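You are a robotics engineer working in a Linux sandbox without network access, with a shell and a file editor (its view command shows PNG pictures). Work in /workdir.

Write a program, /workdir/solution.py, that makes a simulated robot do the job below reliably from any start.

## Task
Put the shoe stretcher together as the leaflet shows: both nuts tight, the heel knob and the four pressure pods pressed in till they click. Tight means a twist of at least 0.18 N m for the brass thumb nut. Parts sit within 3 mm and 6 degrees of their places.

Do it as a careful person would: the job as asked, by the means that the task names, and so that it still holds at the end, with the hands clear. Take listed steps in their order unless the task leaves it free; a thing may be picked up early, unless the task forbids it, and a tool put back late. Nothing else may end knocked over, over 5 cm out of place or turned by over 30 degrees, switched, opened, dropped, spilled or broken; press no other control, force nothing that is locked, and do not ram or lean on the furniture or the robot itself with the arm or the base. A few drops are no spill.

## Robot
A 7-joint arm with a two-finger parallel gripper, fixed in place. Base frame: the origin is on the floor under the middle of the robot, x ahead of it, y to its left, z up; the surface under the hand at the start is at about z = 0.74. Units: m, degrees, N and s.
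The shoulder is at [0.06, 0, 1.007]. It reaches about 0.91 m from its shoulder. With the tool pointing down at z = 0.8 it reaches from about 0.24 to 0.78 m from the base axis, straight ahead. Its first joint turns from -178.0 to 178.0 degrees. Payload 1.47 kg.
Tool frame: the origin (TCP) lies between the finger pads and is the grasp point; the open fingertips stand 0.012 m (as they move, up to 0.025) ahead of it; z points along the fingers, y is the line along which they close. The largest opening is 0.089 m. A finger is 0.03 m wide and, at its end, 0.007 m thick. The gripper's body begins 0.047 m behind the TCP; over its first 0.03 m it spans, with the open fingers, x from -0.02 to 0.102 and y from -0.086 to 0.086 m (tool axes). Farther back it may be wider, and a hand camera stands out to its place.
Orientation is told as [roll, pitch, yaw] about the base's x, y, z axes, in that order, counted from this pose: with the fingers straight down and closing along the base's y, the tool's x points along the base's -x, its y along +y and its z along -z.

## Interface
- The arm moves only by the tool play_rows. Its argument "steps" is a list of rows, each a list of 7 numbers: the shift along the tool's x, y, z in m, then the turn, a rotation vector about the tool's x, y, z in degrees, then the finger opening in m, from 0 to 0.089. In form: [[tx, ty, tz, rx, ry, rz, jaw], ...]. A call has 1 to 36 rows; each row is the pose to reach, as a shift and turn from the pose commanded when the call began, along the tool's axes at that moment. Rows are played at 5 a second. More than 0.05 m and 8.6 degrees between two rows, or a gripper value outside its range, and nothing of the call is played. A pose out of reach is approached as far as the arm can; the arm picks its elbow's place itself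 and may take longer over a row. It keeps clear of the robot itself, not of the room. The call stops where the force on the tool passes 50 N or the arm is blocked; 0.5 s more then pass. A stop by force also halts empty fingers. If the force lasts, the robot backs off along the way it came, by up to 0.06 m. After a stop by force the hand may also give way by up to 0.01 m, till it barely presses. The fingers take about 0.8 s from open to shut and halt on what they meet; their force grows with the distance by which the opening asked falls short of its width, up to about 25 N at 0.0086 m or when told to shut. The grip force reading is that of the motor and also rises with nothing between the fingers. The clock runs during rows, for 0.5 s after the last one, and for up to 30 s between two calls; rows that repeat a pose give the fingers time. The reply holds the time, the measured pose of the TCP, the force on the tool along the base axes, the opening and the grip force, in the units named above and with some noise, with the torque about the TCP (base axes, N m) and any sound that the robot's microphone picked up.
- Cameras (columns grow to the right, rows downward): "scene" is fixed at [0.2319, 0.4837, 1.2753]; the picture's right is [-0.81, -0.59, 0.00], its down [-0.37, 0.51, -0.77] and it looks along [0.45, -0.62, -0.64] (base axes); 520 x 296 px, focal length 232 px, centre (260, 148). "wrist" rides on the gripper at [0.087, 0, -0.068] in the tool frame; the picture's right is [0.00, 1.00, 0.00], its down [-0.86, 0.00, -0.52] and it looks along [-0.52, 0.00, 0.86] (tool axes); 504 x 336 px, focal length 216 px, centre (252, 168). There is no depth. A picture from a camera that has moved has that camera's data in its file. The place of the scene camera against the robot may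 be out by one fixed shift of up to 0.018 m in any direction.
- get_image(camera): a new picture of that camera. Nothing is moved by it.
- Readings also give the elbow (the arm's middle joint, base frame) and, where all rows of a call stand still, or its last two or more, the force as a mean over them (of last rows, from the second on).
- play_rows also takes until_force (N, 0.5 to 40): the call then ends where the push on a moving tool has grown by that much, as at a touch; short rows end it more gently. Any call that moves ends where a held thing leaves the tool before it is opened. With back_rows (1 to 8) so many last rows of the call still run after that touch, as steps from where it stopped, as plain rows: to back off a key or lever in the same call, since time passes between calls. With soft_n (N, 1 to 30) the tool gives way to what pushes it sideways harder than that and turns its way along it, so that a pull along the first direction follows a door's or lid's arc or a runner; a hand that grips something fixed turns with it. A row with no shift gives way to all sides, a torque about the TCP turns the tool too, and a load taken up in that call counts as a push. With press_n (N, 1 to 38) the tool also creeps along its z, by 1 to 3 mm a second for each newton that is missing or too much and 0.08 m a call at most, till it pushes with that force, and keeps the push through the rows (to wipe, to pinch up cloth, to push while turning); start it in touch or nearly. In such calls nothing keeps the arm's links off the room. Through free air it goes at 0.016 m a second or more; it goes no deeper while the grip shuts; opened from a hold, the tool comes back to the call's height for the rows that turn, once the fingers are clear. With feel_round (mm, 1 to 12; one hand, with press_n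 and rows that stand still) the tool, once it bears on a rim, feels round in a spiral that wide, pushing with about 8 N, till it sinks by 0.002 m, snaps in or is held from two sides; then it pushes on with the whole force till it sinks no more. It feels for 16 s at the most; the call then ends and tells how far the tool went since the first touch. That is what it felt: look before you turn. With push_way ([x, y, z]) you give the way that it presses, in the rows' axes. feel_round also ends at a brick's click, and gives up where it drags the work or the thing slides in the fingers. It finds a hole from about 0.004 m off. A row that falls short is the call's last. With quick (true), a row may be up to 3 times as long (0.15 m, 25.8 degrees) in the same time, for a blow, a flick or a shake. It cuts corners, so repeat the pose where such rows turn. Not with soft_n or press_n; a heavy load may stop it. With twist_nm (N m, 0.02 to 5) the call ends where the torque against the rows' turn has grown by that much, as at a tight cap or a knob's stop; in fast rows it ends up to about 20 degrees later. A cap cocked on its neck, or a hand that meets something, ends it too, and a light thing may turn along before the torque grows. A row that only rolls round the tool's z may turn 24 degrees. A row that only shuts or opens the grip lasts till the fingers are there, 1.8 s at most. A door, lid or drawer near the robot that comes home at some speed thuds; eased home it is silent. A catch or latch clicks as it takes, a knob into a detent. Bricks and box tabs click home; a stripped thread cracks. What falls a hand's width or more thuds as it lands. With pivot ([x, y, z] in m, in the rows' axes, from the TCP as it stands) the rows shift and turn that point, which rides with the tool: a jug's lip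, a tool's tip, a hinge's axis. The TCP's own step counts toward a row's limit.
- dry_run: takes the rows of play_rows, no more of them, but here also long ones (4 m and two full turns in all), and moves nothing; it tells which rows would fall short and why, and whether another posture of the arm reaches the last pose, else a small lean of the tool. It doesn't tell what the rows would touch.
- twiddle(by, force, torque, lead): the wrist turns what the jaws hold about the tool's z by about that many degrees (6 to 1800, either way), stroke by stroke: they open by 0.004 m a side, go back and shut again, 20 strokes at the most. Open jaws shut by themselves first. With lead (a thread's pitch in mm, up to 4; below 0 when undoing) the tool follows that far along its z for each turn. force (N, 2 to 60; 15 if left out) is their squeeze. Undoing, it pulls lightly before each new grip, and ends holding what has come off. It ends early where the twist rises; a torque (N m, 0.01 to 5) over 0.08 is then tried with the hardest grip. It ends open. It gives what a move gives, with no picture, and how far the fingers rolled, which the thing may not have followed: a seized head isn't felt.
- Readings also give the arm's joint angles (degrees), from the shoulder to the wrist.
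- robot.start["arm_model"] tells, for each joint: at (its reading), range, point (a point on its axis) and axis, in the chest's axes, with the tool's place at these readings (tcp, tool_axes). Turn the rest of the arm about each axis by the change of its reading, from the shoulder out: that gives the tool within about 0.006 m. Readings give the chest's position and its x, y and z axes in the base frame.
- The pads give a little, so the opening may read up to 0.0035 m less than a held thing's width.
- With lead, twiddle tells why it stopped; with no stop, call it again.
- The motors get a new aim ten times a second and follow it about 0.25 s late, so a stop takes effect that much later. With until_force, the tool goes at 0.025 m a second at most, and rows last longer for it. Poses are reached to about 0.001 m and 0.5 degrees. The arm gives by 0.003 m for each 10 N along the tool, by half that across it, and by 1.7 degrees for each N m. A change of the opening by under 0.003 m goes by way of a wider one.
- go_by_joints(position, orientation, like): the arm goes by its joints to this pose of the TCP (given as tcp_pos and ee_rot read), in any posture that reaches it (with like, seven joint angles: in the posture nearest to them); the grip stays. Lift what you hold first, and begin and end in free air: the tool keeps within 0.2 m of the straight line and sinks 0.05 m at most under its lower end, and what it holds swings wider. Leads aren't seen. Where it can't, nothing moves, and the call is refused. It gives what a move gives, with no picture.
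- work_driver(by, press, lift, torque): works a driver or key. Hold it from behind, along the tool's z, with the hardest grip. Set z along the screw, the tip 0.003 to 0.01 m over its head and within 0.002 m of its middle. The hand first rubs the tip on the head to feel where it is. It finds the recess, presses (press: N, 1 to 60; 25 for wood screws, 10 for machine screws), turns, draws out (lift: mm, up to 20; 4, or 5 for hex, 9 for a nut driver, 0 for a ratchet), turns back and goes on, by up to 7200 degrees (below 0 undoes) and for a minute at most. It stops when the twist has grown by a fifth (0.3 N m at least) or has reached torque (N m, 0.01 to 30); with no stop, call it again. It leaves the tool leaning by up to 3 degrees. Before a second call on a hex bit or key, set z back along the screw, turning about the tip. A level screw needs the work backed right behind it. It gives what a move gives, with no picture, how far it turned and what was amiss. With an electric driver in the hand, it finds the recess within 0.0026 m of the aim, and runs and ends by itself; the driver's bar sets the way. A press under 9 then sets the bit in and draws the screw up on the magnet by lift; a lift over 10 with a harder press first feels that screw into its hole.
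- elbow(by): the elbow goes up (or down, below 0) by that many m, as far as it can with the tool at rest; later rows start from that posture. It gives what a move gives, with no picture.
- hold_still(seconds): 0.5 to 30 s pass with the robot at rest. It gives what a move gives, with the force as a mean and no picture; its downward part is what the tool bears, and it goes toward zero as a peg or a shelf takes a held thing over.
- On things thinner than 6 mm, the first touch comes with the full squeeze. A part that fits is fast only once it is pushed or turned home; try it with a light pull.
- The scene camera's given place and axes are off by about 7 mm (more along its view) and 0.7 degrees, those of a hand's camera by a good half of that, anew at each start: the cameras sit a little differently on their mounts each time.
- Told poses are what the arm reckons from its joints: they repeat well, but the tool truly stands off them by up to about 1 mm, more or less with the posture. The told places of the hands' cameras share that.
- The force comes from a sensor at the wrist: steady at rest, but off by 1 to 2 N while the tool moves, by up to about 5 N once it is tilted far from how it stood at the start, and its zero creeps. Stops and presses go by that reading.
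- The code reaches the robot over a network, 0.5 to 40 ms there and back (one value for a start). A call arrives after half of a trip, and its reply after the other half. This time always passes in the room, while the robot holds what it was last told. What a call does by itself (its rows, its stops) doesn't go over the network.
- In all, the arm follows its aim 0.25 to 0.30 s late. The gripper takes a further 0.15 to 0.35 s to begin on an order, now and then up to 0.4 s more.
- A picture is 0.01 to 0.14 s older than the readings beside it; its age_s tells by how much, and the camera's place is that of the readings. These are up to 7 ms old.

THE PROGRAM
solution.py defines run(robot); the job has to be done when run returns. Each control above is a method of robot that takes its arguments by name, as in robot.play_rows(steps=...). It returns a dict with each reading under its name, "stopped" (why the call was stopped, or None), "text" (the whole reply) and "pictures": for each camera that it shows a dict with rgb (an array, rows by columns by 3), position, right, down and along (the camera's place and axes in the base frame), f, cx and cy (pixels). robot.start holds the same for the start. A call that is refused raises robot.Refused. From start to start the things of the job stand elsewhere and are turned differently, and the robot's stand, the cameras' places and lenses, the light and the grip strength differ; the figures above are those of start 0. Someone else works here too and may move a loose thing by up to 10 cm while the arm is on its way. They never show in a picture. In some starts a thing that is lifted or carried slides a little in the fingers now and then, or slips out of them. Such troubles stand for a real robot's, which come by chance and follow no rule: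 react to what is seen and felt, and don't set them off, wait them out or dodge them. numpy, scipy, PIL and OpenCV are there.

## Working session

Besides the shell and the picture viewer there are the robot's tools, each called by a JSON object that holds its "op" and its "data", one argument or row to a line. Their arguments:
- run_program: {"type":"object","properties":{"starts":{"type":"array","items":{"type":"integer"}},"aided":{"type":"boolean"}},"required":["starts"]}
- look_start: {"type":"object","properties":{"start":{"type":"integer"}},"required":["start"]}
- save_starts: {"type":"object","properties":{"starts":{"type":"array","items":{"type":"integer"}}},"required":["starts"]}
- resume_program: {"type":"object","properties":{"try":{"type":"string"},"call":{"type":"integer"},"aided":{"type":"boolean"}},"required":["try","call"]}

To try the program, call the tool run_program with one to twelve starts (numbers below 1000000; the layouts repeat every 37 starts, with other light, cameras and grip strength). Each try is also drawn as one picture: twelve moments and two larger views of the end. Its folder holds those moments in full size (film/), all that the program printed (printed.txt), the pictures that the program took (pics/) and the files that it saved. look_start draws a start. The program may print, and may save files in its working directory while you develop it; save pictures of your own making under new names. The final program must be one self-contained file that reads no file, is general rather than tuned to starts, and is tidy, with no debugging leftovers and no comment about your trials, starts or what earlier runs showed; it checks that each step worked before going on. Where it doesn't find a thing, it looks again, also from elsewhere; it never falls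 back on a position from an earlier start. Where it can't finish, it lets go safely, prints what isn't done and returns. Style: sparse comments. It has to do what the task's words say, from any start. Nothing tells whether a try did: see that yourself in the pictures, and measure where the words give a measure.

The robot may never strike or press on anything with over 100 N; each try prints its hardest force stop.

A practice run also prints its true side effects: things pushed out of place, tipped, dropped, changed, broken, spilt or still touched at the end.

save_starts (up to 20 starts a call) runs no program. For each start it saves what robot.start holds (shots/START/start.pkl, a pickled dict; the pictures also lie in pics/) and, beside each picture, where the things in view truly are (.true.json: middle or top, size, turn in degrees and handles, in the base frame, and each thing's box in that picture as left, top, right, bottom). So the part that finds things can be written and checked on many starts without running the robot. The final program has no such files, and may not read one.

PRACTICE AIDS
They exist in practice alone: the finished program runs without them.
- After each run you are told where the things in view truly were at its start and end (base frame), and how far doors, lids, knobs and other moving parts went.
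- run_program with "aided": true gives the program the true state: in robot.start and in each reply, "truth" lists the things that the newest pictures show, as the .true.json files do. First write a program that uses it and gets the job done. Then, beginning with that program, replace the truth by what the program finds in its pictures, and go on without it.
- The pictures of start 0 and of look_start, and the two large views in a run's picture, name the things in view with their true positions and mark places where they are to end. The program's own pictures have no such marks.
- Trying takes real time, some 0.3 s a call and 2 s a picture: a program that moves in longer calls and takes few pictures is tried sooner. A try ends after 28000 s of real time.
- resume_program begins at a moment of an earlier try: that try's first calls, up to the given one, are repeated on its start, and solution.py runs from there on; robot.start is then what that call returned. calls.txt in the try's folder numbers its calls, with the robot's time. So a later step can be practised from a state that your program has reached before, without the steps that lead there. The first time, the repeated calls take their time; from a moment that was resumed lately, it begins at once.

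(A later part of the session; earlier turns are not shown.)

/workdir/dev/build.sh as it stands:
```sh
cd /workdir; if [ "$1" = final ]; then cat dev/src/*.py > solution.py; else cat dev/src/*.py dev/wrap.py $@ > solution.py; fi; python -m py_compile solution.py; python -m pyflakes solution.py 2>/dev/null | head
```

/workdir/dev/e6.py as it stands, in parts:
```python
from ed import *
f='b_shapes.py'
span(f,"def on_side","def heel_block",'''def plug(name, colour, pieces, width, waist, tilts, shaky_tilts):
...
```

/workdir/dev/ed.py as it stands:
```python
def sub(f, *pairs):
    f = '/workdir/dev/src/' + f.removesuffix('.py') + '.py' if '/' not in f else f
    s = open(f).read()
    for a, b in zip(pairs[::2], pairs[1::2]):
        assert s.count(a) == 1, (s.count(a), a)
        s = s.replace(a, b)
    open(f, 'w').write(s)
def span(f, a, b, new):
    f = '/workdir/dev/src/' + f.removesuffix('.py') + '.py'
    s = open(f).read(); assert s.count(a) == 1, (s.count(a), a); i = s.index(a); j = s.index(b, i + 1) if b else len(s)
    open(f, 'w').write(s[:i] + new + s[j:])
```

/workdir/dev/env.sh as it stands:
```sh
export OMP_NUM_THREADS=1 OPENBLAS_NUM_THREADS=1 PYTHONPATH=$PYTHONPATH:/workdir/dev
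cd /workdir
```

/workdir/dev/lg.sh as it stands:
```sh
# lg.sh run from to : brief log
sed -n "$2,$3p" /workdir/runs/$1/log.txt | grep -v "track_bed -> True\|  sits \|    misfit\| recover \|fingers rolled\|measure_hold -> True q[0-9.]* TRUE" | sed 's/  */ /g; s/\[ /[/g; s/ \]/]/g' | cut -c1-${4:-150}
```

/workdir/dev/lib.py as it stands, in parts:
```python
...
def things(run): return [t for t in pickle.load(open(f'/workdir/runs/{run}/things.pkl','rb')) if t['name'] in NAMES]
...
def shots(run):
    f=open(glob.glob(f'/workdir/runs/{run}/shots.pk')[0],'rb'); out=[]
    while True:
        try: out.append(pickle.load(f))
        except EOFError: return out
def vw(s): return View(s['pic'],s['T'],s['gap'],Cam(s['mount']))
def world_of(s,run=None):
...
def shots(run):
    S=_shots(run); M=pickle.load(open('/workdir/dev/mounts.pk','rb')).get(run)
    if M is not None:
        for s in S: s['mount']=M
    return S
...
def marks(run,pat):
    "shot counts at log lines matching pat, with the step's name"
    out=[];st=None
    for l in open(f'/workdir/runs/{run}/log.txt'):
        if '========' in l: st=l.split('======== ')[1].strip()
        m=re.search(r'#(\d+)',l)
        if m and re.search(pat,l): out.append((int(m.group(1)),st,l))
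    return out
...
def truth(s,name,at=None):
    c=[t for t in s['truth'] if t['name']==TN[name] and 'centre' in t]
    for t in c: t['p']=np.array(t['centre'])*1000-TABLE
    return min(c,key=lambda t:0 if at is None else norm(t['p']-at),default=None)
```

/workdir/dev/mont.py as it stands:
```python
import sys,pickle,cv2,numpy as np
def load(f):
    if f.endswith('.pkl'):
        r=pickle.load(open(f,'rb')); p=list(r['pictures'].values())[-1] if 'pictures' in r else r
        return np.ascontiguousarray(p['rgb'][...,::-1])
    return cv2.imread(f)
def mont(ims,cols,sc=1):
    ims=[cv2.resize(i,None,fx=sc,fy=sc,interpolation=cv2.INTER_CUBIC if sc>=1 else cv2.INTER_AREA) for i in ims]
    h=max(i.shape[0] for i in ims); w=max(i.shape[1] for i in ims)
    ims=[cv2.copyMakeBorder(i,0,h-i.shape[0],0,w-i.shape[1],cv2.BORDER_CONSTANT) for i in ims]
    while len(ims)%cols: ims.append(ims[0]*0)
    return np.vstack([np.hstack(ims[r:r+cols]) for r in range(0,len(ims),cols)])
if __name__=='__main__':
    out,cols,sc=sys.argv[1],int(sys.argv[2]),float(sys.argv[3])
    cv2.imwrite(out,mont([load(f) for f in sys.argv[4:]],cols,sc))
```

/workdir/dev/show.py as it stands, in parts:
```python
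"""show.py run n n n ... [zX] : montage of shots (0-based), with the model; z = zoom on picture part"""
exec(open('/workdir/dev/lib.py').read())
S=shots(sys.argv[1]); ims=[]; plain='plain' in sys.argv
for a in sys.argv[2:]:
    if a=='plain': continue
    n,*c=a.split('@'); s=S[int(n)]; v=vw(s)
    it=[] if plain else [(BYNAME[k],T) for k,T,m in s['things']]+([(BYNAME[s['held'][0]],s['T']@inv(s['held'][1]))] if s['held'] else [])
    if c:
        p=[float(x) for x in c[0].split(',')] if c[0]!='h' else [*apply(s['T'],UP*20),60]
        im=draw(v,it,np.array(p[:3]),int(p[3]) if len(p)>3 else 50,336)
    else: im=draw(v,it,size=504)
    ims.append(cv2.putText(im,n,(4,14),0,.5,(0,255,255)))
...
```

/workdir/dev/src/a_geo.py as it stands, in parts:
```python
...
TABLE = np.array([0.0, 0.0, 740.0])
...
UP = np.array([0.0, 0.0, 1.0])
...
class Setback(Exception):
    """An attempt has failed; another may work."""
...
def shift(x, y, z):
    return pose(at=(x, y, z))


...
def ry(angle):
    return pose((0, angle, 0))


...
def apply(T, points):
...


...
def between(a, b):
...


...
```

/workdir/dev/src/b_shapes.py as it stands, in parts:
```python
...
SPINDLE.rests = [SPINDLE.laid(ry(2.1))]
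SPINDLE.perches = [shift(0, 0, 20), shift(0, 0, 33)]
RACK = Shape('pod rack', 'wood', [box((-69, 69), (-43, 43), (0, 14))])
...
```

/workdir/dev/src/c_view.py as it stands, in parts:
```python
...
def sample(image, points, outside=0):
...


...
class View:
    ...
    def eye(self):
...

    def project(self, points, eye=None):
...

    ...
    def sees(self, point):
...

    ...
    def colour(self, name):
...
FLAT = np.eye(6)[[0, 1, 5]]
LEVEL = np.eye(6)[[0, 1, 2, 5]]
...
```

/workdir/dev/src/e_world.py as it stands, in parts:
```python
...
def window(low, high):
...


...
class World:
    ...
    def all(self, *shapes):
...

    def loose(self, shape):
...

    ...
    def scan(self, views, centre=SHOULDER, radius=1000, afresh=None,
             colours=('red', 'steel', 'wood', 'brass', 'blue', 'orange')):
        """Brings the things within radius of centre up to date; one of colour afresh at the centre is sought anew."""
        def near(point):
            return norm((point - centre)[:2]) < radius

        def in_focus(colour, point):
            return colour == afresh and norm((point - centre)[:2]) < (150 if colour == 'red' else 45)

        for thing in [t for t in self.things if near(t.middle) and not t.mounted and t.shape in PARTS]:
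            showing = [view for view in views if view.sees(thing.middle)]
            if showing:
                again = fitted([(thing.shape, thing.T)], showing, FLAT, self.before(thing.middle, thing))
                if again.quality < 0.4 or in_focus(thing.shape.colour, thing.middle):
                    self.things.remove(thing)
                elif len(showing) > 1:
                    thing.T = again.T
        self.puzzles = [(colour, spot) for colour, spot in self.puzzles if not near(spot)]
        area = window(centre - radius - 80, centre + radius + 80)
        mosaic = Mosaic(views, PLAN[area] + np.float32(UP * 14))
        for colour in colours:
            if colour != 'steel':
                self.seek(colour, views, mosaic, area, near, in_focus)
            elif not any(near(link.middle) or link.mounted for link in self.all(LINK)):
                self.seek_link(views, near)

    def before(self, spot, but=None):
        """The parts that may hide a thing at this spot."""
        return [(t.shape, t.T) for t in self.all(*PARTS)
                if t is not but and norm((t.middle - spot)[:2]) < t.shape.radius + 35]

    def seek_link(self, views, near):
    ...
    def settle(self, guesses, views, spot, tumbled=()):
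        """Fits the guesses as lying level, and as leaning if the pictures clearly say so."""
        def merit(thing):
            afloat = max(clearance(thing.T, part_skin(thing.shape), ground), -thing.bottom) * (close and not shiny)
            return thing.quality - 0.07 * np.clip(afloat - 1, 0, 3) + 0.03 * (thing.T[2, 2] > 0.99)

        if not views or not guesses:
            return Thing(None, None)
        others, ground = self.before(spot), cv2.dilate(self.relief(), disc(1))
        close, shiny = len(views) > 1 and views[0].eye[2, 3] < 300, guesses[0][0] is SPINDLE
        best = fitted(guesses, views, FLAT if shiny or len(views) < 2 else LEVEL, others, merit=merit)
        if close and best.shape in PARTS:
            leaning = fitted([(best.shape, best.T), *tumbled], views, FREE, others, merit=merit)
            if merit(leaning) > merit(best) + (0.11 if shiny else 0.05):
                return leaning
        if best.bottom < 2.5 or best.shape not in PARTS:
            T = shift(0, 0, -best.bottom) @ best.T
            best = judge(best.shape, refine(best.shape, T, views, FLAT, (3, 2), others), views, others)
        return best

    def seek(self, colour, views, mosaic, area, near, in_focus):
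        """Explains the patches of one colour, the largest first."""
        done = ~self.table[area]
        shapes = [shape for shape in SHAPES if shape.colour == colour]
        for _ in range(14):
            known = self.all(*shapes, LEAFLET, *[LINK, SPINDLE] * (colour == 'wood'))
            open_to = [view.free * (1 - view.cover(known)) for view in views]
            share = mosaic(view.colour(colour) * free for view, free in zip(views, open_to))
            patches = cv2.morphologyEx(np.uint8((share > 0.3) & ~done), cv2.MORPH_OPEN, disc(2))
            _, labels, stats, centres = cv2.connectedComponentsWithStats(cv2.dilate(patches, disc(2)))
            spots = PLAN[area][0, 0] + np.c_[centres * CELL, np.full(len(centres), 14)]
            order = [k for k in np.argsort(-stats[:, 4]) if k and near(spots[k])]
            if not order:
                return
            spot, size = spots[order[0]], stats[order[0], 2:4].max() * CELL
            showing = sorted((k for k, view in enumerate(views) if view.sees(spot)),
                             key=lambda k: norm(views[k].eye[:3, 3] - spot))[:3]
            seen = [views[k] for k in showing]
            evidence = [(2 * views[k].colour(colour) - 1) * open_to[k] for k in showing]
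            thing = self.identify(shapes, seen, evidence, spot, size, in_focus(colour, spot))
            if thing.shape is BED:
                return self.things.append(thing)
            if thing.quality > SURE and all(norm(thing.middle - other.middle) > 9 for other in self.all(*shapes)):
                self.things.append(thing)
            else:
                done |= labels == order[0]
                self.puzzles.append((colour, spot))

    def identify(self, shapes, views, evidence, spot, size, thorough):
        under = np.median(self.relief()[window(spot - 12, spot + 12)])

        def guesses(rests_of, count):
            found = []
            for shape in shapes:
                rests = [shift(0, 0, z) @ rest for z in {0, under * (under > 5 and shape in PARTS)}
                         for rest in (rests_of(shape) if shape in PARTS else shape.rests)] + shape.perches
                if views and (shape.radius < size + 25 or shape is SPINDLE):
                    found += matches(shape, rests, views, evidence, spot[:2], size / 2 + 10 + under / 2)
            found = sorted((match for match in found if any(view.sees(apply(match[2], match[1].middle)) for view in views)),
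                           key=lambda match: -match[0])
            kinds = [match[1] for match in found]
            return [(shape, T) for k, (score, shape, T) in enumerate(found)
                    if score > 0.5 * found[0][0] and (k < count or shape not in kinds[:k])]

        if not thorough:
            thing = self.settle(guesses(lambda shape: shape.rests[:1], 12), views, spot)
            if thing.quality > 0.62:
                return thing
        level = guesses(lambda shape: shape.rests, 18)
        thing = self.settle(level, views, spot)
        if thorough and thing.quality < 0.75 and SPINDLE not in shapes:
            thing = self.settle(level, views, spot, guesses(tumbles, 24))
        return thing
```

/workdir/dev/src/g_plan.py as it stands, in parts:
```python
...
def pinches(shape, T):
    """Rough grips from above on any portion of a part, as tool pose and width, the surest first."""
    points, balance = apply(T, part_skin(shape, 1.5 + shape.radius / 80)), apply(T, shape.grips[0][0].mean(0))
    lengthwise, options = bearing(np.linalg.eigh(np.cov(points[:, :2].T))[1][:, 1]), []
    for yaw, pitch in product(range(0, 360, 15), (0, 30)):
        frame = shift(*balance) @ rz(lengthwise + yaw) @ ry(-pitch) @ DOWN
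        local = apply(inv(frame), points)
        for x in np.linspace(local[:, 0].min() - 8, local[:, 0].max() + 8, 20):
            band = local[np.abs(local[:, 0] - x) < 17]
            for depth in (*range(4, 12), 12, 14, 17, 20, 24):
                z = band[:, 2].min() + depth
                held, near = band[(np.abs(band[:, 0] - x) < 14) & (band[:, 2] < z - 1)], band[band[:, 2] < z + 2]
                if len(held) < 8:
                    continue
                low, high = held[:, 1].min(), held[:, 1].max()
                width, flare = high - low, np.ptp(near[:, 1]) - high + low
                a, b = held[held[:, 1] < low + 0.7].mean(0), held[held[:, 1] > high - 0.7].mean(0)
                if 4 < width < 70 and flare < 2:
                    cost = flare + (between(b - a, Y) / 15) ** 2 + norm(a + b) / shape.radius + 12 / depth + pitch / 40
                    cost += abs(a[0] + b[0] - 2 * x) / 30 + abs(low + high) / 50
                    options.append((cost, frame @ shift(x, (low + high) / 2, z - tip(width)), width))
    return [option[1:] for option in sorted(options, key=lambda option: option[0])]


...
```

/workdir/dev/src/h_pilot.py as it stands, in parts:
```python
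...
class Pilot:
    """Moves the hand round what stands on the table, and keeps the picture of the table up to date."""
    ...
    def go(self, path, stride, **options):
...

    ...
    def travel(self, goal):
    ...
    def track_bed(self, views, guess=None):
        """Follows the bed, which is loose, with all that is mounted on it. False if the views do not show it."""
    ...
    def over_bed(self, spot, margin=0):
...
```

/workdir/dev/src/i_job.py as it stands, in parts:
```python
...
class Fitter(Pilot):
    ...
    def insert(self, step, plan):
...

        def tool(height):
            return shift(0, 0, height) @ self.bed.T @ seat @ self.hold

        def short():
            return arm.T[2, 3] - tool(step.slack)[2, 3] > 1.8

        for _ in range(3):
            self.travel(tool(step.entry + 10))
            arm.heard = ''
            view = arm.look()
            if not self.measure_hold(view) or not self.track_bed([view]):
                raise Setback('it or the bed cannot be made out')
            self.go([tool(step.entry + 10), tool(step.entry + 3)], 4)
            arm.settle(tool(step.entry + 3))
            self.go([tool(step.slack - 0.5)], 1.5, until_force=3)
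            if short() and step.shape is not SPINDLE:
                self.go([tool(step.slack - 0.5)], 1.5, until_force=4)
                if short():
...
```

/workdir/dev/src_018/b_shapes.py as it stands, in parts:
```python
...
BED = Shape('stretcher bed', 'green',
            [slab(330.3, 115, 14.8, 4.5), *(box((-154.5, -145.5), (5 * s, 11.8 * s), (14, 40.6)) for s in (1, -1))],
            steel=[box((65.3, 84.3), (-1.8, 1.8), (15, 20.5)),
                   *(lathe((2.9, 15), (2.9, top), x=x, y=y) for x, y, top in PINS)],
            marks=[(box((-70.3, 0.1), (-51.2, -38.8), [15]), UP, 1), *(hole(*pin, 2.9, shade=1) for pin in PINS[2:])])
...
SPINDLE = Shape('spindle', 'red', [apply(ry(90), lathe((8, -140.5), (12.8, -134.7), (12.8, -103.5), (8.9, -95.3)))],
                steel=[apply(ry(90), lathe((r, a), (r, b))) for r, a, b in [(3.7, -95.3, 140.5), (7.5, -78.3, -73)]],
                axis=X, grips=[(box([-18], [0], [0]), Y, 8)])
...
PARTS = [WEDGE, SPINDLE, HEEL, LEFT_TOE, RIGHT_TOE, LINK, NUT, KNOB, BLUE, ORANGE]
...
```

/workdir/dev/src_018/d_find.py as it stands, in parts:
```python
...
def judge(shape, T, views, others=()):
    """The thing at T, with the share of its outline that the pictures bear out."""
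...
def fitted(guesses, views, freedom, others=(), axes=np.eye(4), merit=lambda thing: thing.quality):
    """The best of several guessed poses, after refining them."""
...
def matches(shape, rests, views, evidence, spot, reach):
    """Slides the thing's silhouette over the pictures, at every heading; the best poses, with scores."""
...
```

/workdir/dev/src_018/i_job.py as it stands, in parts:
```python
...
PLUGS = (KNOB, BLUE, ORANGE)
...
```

```bash
cd /workdir; . dev/env.sh; cat > /tmp/e9.py <<'EOF'
from ed import *
sub('b_shapes','SPINDLE.perches = [shift(0, 0, 20), shift(0, 0, 33)]','CRADLED = [shift(0, 0, 20), shift(0, 0, 33)]')
span('e_world','    def identify(self','',"""    def identify(self, shapes, views, evidence, spot, size, thorough):
        relief = self.relief()
        levels = [np.median(relief[window(spot - 12, spot + 12)])]
        if thorough:
            levels += [*np.percentile(relief[window(spot - size / 2 - 5, spot + size / 2 + 5)], (70, 93))]
        levels = {0, *(3 * round(z / 3) for z in levels if 5 < z < 75)}

        def guesses(rests_of, count):
            found = []
            for shape in shapes:
                poses = [shift(0, 0, z) @ rest for z in levels for rest in rests_of(shape)] + CRADLED * (shape is SPINDLE)
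                if views and (shape.radius < size + 25 or shape is SPINDLE):
                    found += matches(shape, poses if shape in PARTS else shape.rests, views, evidence, spot[:2],
                                     size / 2 + 10 + max(levels) / 2)
            found = sorted((match for match in found if any(view.sees(apply(match[2], match[1].middle)) for view in views)),
                           key=lambda match: -match[0])
            kinds = [match[1] for match in found]
            return [(shape, T) for k, (score, shape, T) in enumerate(found)
                    if score > 0.5 * found[0][0] and (k < count or shape not in kinds[:k])]

        if not thorough:
            thing = self.settle(guesses(lambda shape: shape.rests[:1], 12), views, spot)
            if thing.quality > 0.62:
                return thing
        level = guesses(lambda shape: shape.rests + shape.perches, 12 + 6 * len(levels))
        thing = self.settle(level, views, spot)
        if thorough and thing.quality < 0.75 and SPINDLE not in shapes:
            thing = self.settle(level, views, spot, guesses(tumbles, 24))
        return thing


""")
sub('e_world','''            return thing.quality - 0.07 * np.clip(afloat - 1, 0, 3) + 0.03 * (thing.T[2, 2] > 0.99)
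''','''            bonus = 0.03 * (thing.T[2, 2] > 0.99)
            if close and thing.shape in PLUGS and thing.T[2, 2] < -0.5:
                bonus = 0.3 * (judge(STEM, thing.T, views, others).quality - 0.25)
            return thing.quality - 0.07 * np.clip(afloat - 1, 0, 3) + bonus
''',
'''        best = fitted(guesses, views, FLAT if shiny or len(views) < 2 else LEVEL, others, merit=merit)
''','''        best = fitted(guesses, views, FLAT if shiny or len(views) < 2 else LEVEL, others, merit=merit)
        if close and best.shape in PLUGS:
            cap = apply(best.T, UP * 14)
            ends_up = [(best.shape, shift(*cap) @ ry(tilt) @ shift(0, 0, -14)) for tilt in (0, 180)]
            best = max(best, fitted(ends_up, views, LEVEL, others, merit=merit), key=merit)
''',
'''        for thing in [t for t in self.things if near(t.middle) and not t.mounted and t.shape in PARTS]:
''','''        former = []
        for thing in [t for t in self.things if near(t.middle) and not t.mounted and t.shape in PARTS]:
''',
'''                    self.things.remove(thing)
                elif''','''                    self.things.remove(thing)
                    former.append(again)
                elif''',
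'''                self.seek_link(views, near)

''','''                self.seek_link(views, near)
        for thing in former:
            if thing.quality > 0.6 and all(norm(t.middle - thing.middle) > thing.shape.radius / 2 + 5
                                           for t in self.things if not t.mounted and t.shape.colour == thing.shape.colour):
                self.things.append(thing)

''',
'''            thing = self.identify(shapes, seen,''','''            at_large = [shape for shape in shapes if sum(t.mounted for t in self.all(shape)) <= (shape in PAIRS)]
            thing = self.identify(at_large, seen,''')
EOF
python /tmp/e9.py; tail -c 200 dev/src/e_world.py | cat -A | tail -4; head -2 dev/src/f_arm.py; cat > dev/g10.py <<'EOF'
# replay given inspections: run:n:name
exec(open('/workdir/dev/lib.py').read())
C={}
for a in sys.argv[1:]:
    r,ns,st=a.split(':'); sh=[s for s in PARTS if st in s.name][0]; st=sh.name; S=shots(r)
    for n in map(int,ns.split(',')):
        l=[x for x in marks(r,'inspect ->') if x[0]==n][0][2]; spot=np.array([float(x) for x in l.split('[')[1].split(']')[0].split()])
        V=[vw(s) for s in S[n-3:n]]; W=world_of(S[n-3],r); P=Pilot.__new__(Pilot); P.world=W; P.bed=W.all(BED)[0]; P.held=None; ok=P.over_bed(spot,40) and P.track_bed(V); t0=time.time()
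        W.scan(V,spot,.7*sh.sight,sh.colour,colours=[sh.colour]); t=truth(S[n-1],st,spot) or truth(S[n-2],st,spot)
        f=min(W.loose(sh),key=lambda x:norm(x.middle-spot),default=None)
        print(r,n,st,ok,t and (t['p'].round(),t['tilt']),f and t and f'{f.middle-t["p"]} t{between(f.T[:3,2],UP):.0f} q{f.quality:.2f}',f'{time.time()-t0:.0f}s',flush=True)
EOF
python dev/g10.py 018_start51:138,156,179,205,453:blue 018_start45:210:blue & python dev/g10.py 018_start49:239:right 018_start48:84,128:right 018_start44:52,58:heel\ b; wait
```

```text
            thing = self.settle(level, views, spot, guesses(tumbles, 24))$
        return thing$
$
$
# ---------------------------------------------------------------- the arm

018_start51 138 blue pod True (array([ 429., -400.,   10.]), 0) [-48.35 159.42   0.5 ] t0 q0.65 1s
018_start51 156 blue pod False (array([ 452., -310.,   10.]), 180) [ 0.31 -0.49  0.5 ] t180 q0.86 1s
018_start51 179 blue pod True (array([436., -97.,  62.]), 180) [-0.4   0.16 -1.59] t180 q0.83 2s
018_start51 205 blue pod True (array([433., -99.,  62.]), 180) [ 0.08  0.32 -1.55] t180 q0.82 2s
018_start51 453 blue pod True (array([429., -97.,  61.]), 180) [ 0.18  0.23 -0.01] t180 q0.81 2s
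018_start45 210 blue pod False (array([181., 445.,  10.]), 180) [-0.03  0.42  0.5 ] t180 q0.84 1s
018_start49 239 right toe block True (array([441., 438.,  38.]), 90) [ 4.96 10.75 -6.73] t90 q0.51 10s
018_start48 84 right toe block True (array([349., 407.,  52.]), 45) None 21s
018_start48 128 right toe block True (array([358., 446.,  55.]), 25) [ 0.31  0.06 -1.09] t25 q0.87 40s
018_start44 52 heel block True (array([  66.,  172., -668.]), 96) None 44s
018_start44 58 heel block True (array([  66.,  172., -668.]), 96) None 44s
```

```bash
cd /workdir; . dev/env.sh; python dev/show.py 018_start49 236@441,438,38,110 237@441,438,38,110 238@441,438,38,110 239@441,438,38,130; cp pics/m.png pics/m1.png; python dev/show.py 018_start48 81@349,407,52,110 82@349,407,52,110 83@349,407,52,110 84@349,407,52,130;  python -c "
import cv2,numpy as np
cv2.imwrite('/workdir/pics/m.png',np.vstack([cv2.imread('/workdir/pics/m1.png'),cv2.imread('/workdir/pics/m.png')]))"
```

```text
(no output)
```

View /workdir/pics/m.png

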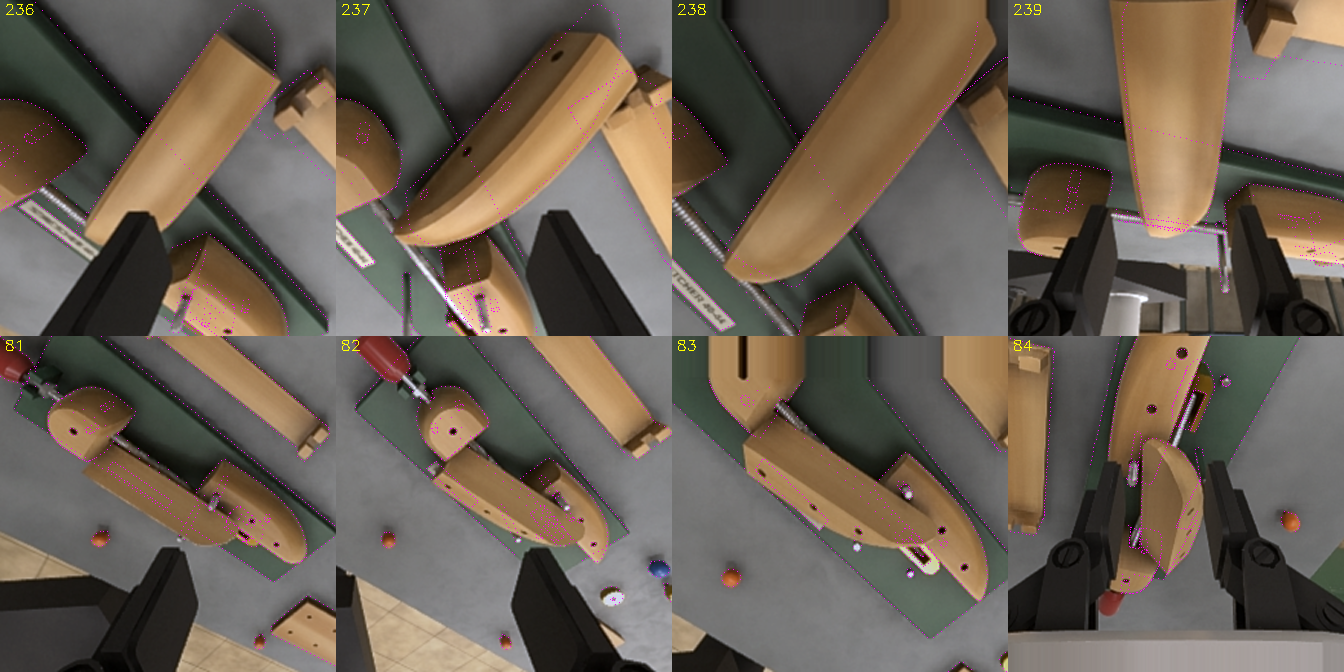

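```bash
cd /workdir; . dev/env.sh; cat > /tmp/e10.py <<'EOF'
from ed import *
sub('g_plan','''cost += abs(a[0] + b[0] - 2 * x) / 30 + abs(low + high) / 50''','''cost += abs(a[0] + b[0] - 2 * x) / 30 + abs(low + high) / 50 + (norm(a + b) / 70) ** 2''')
sub('i_job','''            self.travel(tool(step.entry + 10))
            arm.heard = \'\'
''','''            self.travel(tool(max(step.entry + 10, 30)))
            self.go([tool(step.entry + 10)], 5, until_force=6)
            if arm.stopped:
                raise Setback('something is in the way')
            arm.heard = \'\'
''')
EOF
python /tmp/e10.py; cat > /tmp/m6.py <<'EOF'
exec(open('/workdir/dev/lib.py').read())
for r in ['018_start47','018_start48']:
    S=shots(r); 
    for n,st,l in marks(r,'DROP orange|GAVE'): print(l.strip()[:100])
    seen=[]
    for n,s in enumerate(S):
        bed=[T for k,T,m in s['things'] if k=='stretcher bed']
        for t in s['truth'] or []:
            if 'orange' in t['name'] and 'centre' in t and bed:
                p=np.array(t['centre'])*1000-TABLE
                if all(norm(p-q)>8 for q in seen): seen.append(p); print(r,n,p.round(),apply(inv(bed[0]),p).round(),t['tilt'])
EOF
python /tmp/m6.py
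```

```text
1643.5 c881 #307  GAVE UP it is not to be found
018_start47 10 [ 398. -155.   10.] [ -26. -105.   10.] 0
018_start47 12 [ 306. -158.   10.] [ -17. -196.   10.] 0
018_start47 270 [ 511. -289.   72.] [105.  20.  72.] 1
018_start47 271 [ 511. -290.   55.] [106.  20.  55.] 0
1550.9 c719 #250   DROP orange pod [ 49.8 -24.2 136.6]
1786.7 c875 #308   DROP orange pod [ -9.5 -17.3 115.4]
1943.2 c987 #361  GAVE UP it is not to be found
018_start48 10 [229. 343.  10.] [ -35. -146.   10.] 0
018_start48 11 [384. 127.  10.] [ 230. -170.   10.] 0
018_start48 256 [ 85. 564.   8.] [-294. -116.    8.] 90
018_start48 276 [445. 346.  71.] [105.  19.  71.] 0
018_start48 277 [445. 344.  55.] [107.  19.  55.] 0
018_start48 302 [ 80. 499.  29.] [-247. -161.   29.] 90
018_start48 303 [ 79. 501.   8.] [-249. -161.    8.] 90
```

```bash
cd /workdir; . dev/env.sh; n=$(grep -n "== orange" runs/018_start47/log.txt | tail -1 | cut -d: -f1); sh dev/lg.sh 018_start47 $((n-12)) $((n+22)) 260; head -3 runs/018_start47/log.txt | cut -c1-1200;  python dev/show.py 018_start47 10 12 9 8 7 6; echo; n=$(grep -n "DROP orange" runs/018_start48/log.txt | tail -1 | cut -d: -f1); sh dev/lg.sh 018_start48 $((n)) $((n+22)) 200
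```

```text
1518.9 c800 #271 release at [106.1 20.6 46.4] yaw -150.3 tilt 0.2 F[-0.5 -2. 0.]
1526.5 c806 #273 misfit -> [0.5 0.1] TRUE d[0.8 0.1 1.4] yaw -109.0 tilt 0 
1532.0 c809 #273 ~ [510.7 -290.8 88.2] g0.0 stopped in row 4: touch {'heard': 'snap'}
1534.4 c810 #273 press -> (12,) {'rows': 8} [512.2 -292. 88.2] tip 63.9 F[-3.2 1.7 10.8] 
1540.6 c816 #275 misfit -> [0.6 -0.6] TRUE d[0.8 -0.1 1.1] yaw -108.0 tilt 0 
1545.3 c820 #277 misfit -> [1. -0.4] TRUE d[0.6 0.7 0.4] yaw -93.0 tilt 0 
1545.3 c820 #277 bring ======== orange pod
1554.5 c826 #280 inspect -> [471. -288. 54.] 320 thumb nut [660. -289. 5.] t0 q0.92 
1554.5 c826 #280 sweep 
1579.8 c844 #289 sweep 
1589.8 c846 #290 raise_elbow [-44.5 -19.1 -50.8 130.1 -30.7 28.6 21.7]
1591.7 c847 #290 ~ [-12. -527.6 308.1] g88.7 {'out of reach, approached as far as the arm can': 'row 1'}
1614.3 c863 #298 sweep 
1643.5 c881 #307 !! find Unfinished it is not to be found
1643.5 c881 #307 GAVE UP it is not to be found
1653.5 c885 #309 misfit -> [0.8 -0.] TRUE d[0.3 0.9 -0.5] yaw -93.0 tilt 0 
1659.3 c889 #311 misfit -> [2.9 -2.9] TRUE d[1.8 -2. 2.9] yaw -93.0 tilt 11 
1664.7 c893 #313 misfit -> [0.7 -0.5] TRUE d[-0.5 0.1 -0.] yaw -93.0 tilt 0 
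1668.8 c895 #313 END cpu 232
   3.5 c2 #1   sweep 
  45.8 c28 #14  get_bearings -> leaflet [ 814. -243.  132.] t0 q0.62; spindle [ 606. -176.   20.] t0 q0.78; link [ 566. -432.   14.] t0 q0.84; pod rack [ 382. -450.    7.] t0 q0.88; left toe block [530. 152.  18.] t0 q0.90; right toe block [393. 103.  18.] t0 q0.93; heel block [709.  79.  22.] t0 q0.87; spindle rest [ 605. -173.   12.] t0 q0.72; link rest [ 565. -433.    5.] t0 q0.53; wedge [678. 167.  14.] t0 q0.86; thumb nut [ 660. -288.    5.] t0 q0.92; heel knob [ 306. -228.   11.] t0 q0.88; blue pod [ 503. -545.   10.] t0 q0.94; blue pod [ 345. -121.   10.] t0 q0.91; orange pod [ 397. -155.   10.] t0 q0.90; orange pod [ 306. -158.   10.] t0 q0.86 PUZ [('red', [926.0, 371.0]), ('wood', [364.0, -863.0]), ('brass', [306.0, -442.0])] [36.6s]
  45.8 c28 #14  bring ======== wedge

1786.7 c875 #308 DROP orange pod [-9.5 -17.3 115.4]
1788.8 c876 #308 ~ [342.2 410.2 115.6] g40.9 {'heard': 'thud'}
1792.3 c878 #308 release at [-9.7 -40.7 86.3] yaw 131.4 tilt 29.0 F[-1.8 0.5 0.3]
1802.6 c886 #311 inspect -> [330. 394. 0.] 260 
```

View /workdir/pics/m.png

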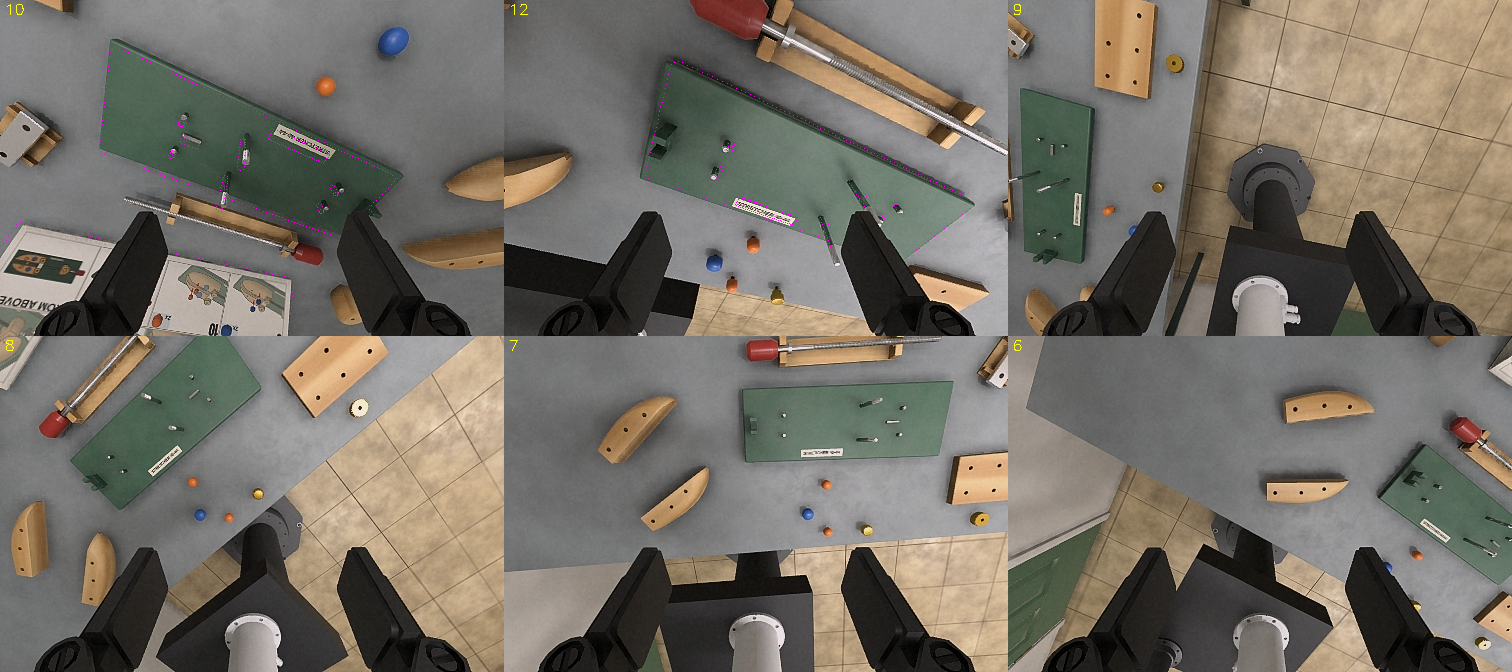

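```bash
cd /workdir; . dev/env.sh; cat > /tmp/m7.py <<'EOF'
exec(open('/workdir/dev/lib.py').read())
S=shots('018_start47')
for P in ([306,-158,10],[398,-155,10]):
  P=np.array(P,float); o=[]
  for n,s in enumerate(S):
    v=vw(s)
    if v.sees(P) and norm(v.eye[:3,3]-P)<450:
        o.append(f"{n}{'+' if sample(v.colour('orange'),v.project([P+UP*4]))[0]>.3 else '-'}{'w' if any(k=='orange pod' and norm(T[:2,3]-P[:2])<15 for k,T,m in s['things']) else ''}")
  print(*o)
EOF
python /tmp/m7.py; grep -n "====\|plan ->\|DROP\|!!" runs/018_start47/log.txt | tail -32 | sed 's/  */ /g' | cut -c1-140
```

```text
7+ 8+ 12+ 13+ 21+w 22+w 29+w 32+w 36+w 37+w 39+w 41+w 42+w 45+w 47+w 53+w 54+w 57+w 63+w 66+w 67+w 68+w 70+w 72+w 77+w 81+w 82+w 83+w 84+w 97+w 98+w 103+w 104+w 105+w 107+w 114+w 122+w 124+w 130+w 131+w 132+w 134+w 137+w 140+w 142+w 159+w 160+w 161+w 162+w 163+w 164+w 166+w 168+w 173+w 174+w 175+w 176+w 177+w 180-w 182-w 183- 184- 185- 188- 189- 190- 191- 192- 193- 195- 196- 197- 198- 202- 203- 204- 206- 207- 208- 210- 211- 213- 215- 218- 219- 220- 221- 223- 224- 225- 226- 227- 228- 234- 235- 236- 237- 238- 239- 242- 243- 244- 245- 246- 247- 249- 250- 251- 252- 253- 254- 255- 256- 259- 260- 261- 262- 263- 264- 265- 267- 271- 273- 275- 279- 287- 288- 295- 296- 304- 305- 307- 308- 309- 311-
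3+ 7+ 8+ 10+ 11+ 12+ 13+ 15+w 19+w 20+w 21+w 22+w 24-w 25+w 28+w 29+w 32+w 35+w 36+w 37+w 39+w 40+w 41+w 42+w 43+w 44+w 45+w 46+w 47+w 53+w 54+w 55+w 56+w 57+w 60+w 63+w 65+w 66+w 68+w 69+w 70+w 71+w 72+w 77+w 80+w 81+w 82+w 83+w 84+w 85+w 97+w 98+w 104+w 105+w 106+w 107+w 108+w 114+w 115+w 116+w 123+w 127+w 131+w 132+w 134+w 135+w 136+w 137+w 140+w 141+w 142+w 145-w 148+w 159+w 161+w 162+w 163+w 164+w 165+w 167+w 168+w 169+w 170+w 171+w 174+w 175-w 176+w 178+w 179+w 180+w 181+w 182+w 183+w 184+w 185+w 186+w 187+w 188+w 189+w 190+w 192+w 193+w 194+w 196+w 197+w 200+w 201+w 202+w 203+w 204+w 205+w 210+w 211+w 212+w 213+w 215+w 217+w 218+w 219+w 220+w 222+w 223+w 226+w 228+w 235+w 236+w 237+w 238+w 239+w 240+w 241+w 242+w 243+w 244+w 246+w 247+w 248+w 249+w 250+w 251+w 252+w 253+w 254+w 255+w 256-w 257-w 258+w 260+w 262+w 264+w 265+w 266+w 267+w 268+w 269+w 271- 272- 273- 274- 275- 276- 279- 287- 295- 296- 300- 304- 305- 307- 309- 310- 311- 312-
50: 314.2 c149 #51 plan -> w54 (0, 0)>(0, 0) at [8.4 0. 5.5] g67,67 SEAT 
64: 393.4 c175 #58 bring ======== left toe block
67: 404.3 c181 #61 plan -> w40 (0, 0)>(0, 0) at [12.5 -0.5 21.9] g53,53 SEAT 
69: 453.0 c189 #63 DROP left toe block [-123. 63.8 113.5]
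87: 505.6 c218 #75 plan -> w34 (0, 0)>ROUGH at [72.7 -8. 34.4] g42,42 
91: 541.9 c228 #77 !! put_aside Setback it slipped out of the fingers
108: 590.6 c255 #89 plan -> w40 (-35, 0)>(55, 0) at [ 9.7 0.5 17.4] g53,53 regrasp [410. 350. 72.5] yaw 150.0 tilt 90.0 
115: 637.4 c275 #95 plan -> w40 (65, 0)>(-25, 0) at [13.8 -0.5 22.5] g53,53 SEAT 
141: 748.0 c327 #112 plan -> w40 (0, 0)>(0, 0) at [12.5 -0.5 21.9] g53,53 SEAT 
148: 797.3 c349 #117 bring ======== right toe block
151: 805.5 c355 #120 plan -> w40 (0, 0)>(0, 0) at [12.5 0.5 21.9] g53,44 SEAT 
158: 846.5 c374 #125 bring ======== link
161: 855.1 c380 #128 plan -> w24 (0, 0)>(0, 0) at [-0. -0. 17.4] g28,37 SEAT 
163: 877.4 c391 #130 DROP link [ 23.7 -0.8 131. ]
190: 993.9 c464 #164 plan -> w24 (0, 0)>ROUGH at [41.3 -0.3 11.1] g36,36 
197:1033.2 c484 #170 plan -> w24 (0, 0)>(0, 0) at [-0. 0. 23.4] g37,37 SEAT 
204:1066.6 c506 #175 bring ======== heel knob
207:1073.9 c512 #178 plan -> w20 (0, 0)>(0, 0) at [ 0. 0. 20.6] g33,33 SEAT 
209:1093.8 c523 #180 DROP heel knob [-26.2 -54.8 125.8]
236:1150.4 c564 #198 plan -> w21 (0, 0)>ROUGH at [16.9 1.8 17.6] g33,33 
243:1185.2 c584 #204 plan -> w20 (5, 0)>(-21, 0) at [12.1 0. 19.5] g33,33 regrasp [ 350. -250. 7.6] yaw -120.0 tilt 64.0 
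250:1217.3 c604 #210 plan -> w20 (64, 0)>(0, 0) at [-8. -0. 26.6] g33,33 SEAT 
264:1274.8 c639 #219 bring ======== blue pod
267:1282.5 c645 #222 plan -> w21 (0, 0)>(0, 0) at [ 0. 0. 20.5] g34,34 SEAT 
278:1332.0 c677 #229 bring ======== blue pod
281:1341.0 c683 #232 plan -> w21 (0, 0)>(0, 0) at [ 0. 0. 20.5] g34,34 SEAT 
283:1362.9 c694 #234 DROP blue pod [ 94. -13.4 121.4]
315:1432.6 c743 #256 plan -> w21 (-37, 0)>(5, 0) at [ 5.9 0. 23.5] g34,34 SEAT 
329:1484.7 c778 #265 bring ======== orange pod
332:1492.1 c784 #268 plan -> w16 (0, 0)>(0, 0) at [ 0. 0. 20.5] g29,29 SEAT 
346:1545.3 c820 #277 bring ======== orange pod
354:1643.5 c881 #307 !! find Unfinished it is not to be found
```

```bash
cd /workdir; sh dev/lg.sh 018_start47 204 236 200
```

```text
1066.6 c506 #175 bring ======== heel knob
1073.9 c512 #178 inspect -> [306. -228. 11.] 170 heel knob [306. -228. 11.] t0 q0.83 
1073.9 c512 #178 find -> [305.7 -228.3 11.4] yaw 5.8 tilt 0.0 q0.83 TRUE d[0.3 0.3 -0.4] yaw -2.0 tilt 0 
1073.9 c512 #178 plan -> w20 (0, 0)>(0, 0) at [0. 0. 20.6] g33,33 SEAT 
1089.0 c521 #180 pick -> gap 19.5 off [1.2 0.3 -0.2] [0.2 0.6 -0.1] 
1093.8 c523 #180 DROP heel knob [-26.2 -54.8 125.8]
1095.8 c524 #180 ~ [443.4 -154.6 125.7] g44.0 {'heard': 'thud'}
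1100.1 c526 #180 release at [-12.3 -59.7 97.4] yaw -120.5 tilt 26.3 F[-0.1 -0.3 -0.1]
1110.7 c534 #183 inspect -> [440. -164. 0.] 260 blue pod [345. -121. 10.] t0 q0.91; orange pod [398. -155. 10.] t0 q0.90; heel knob [423. -209. 14.] t170 q0.65 
1150.4 c564 #198 inspect -> [423. -209. 14.] 170 heel knob [427. -212. 10.] t90 q0.77 
1150.4 c564 #198 find -> [426.9 -212.4 9.6] yaw 141.7 tilt 90.0 q0.77 TRUE d[0.1 0.4 0.4] yaw 49.0 tilt 98 
1150.4 c564 #198 plan -> w21 (0, 0)>ROUGH at [16.9 1.8 17.6] g33,33 
```

```bash
cd /workdir; . dev/env.sh; python dev/show.py 018_start47 176 177 178 179 180 182 plain; sed -n 510,526p runs/018_start47/calls.txt | tr '\n' ';'
```

```text
510 1072.3 s get_image;511 1073.9 s play_rows;512 1074.1 s get_image;513 1077.9 s play_rows;514 1078.0 s get_image;515 1081.5 s play_rows;516 1082.6 s play_rows;517 1083.8 s play_rows;518 1085.0 s play_rows;519 1087.0 s play_rows;520 1087.2 s get_image;521 1089.0 s play_rows;522 1091.9 s play_rows;523 1093.8 s play_rows;524 1095.8 s play_rows;525 1097.7 s play_rows;526 1100.1 s play_rows;
```

View /workdir/pics/m.png

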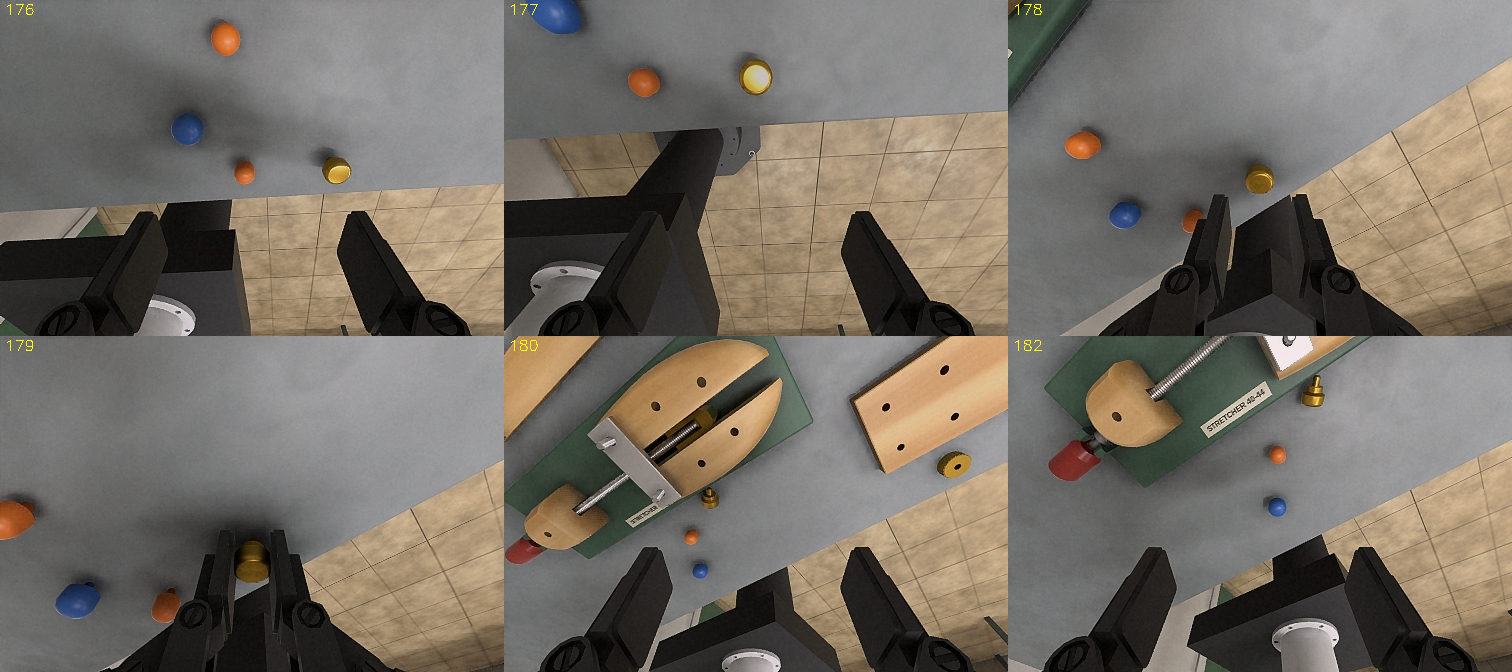

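```bash
cd /workdir; sh dev/build.sh; df -h /workdir | tail -1; free -m
```

```text
/dev/vda        252G  8.4G   73G  11% /
               total        used        free      shared  buff/cache   available
Mem:            3984         459        2625          13        1139        3525
Swap:              0           0           0
```

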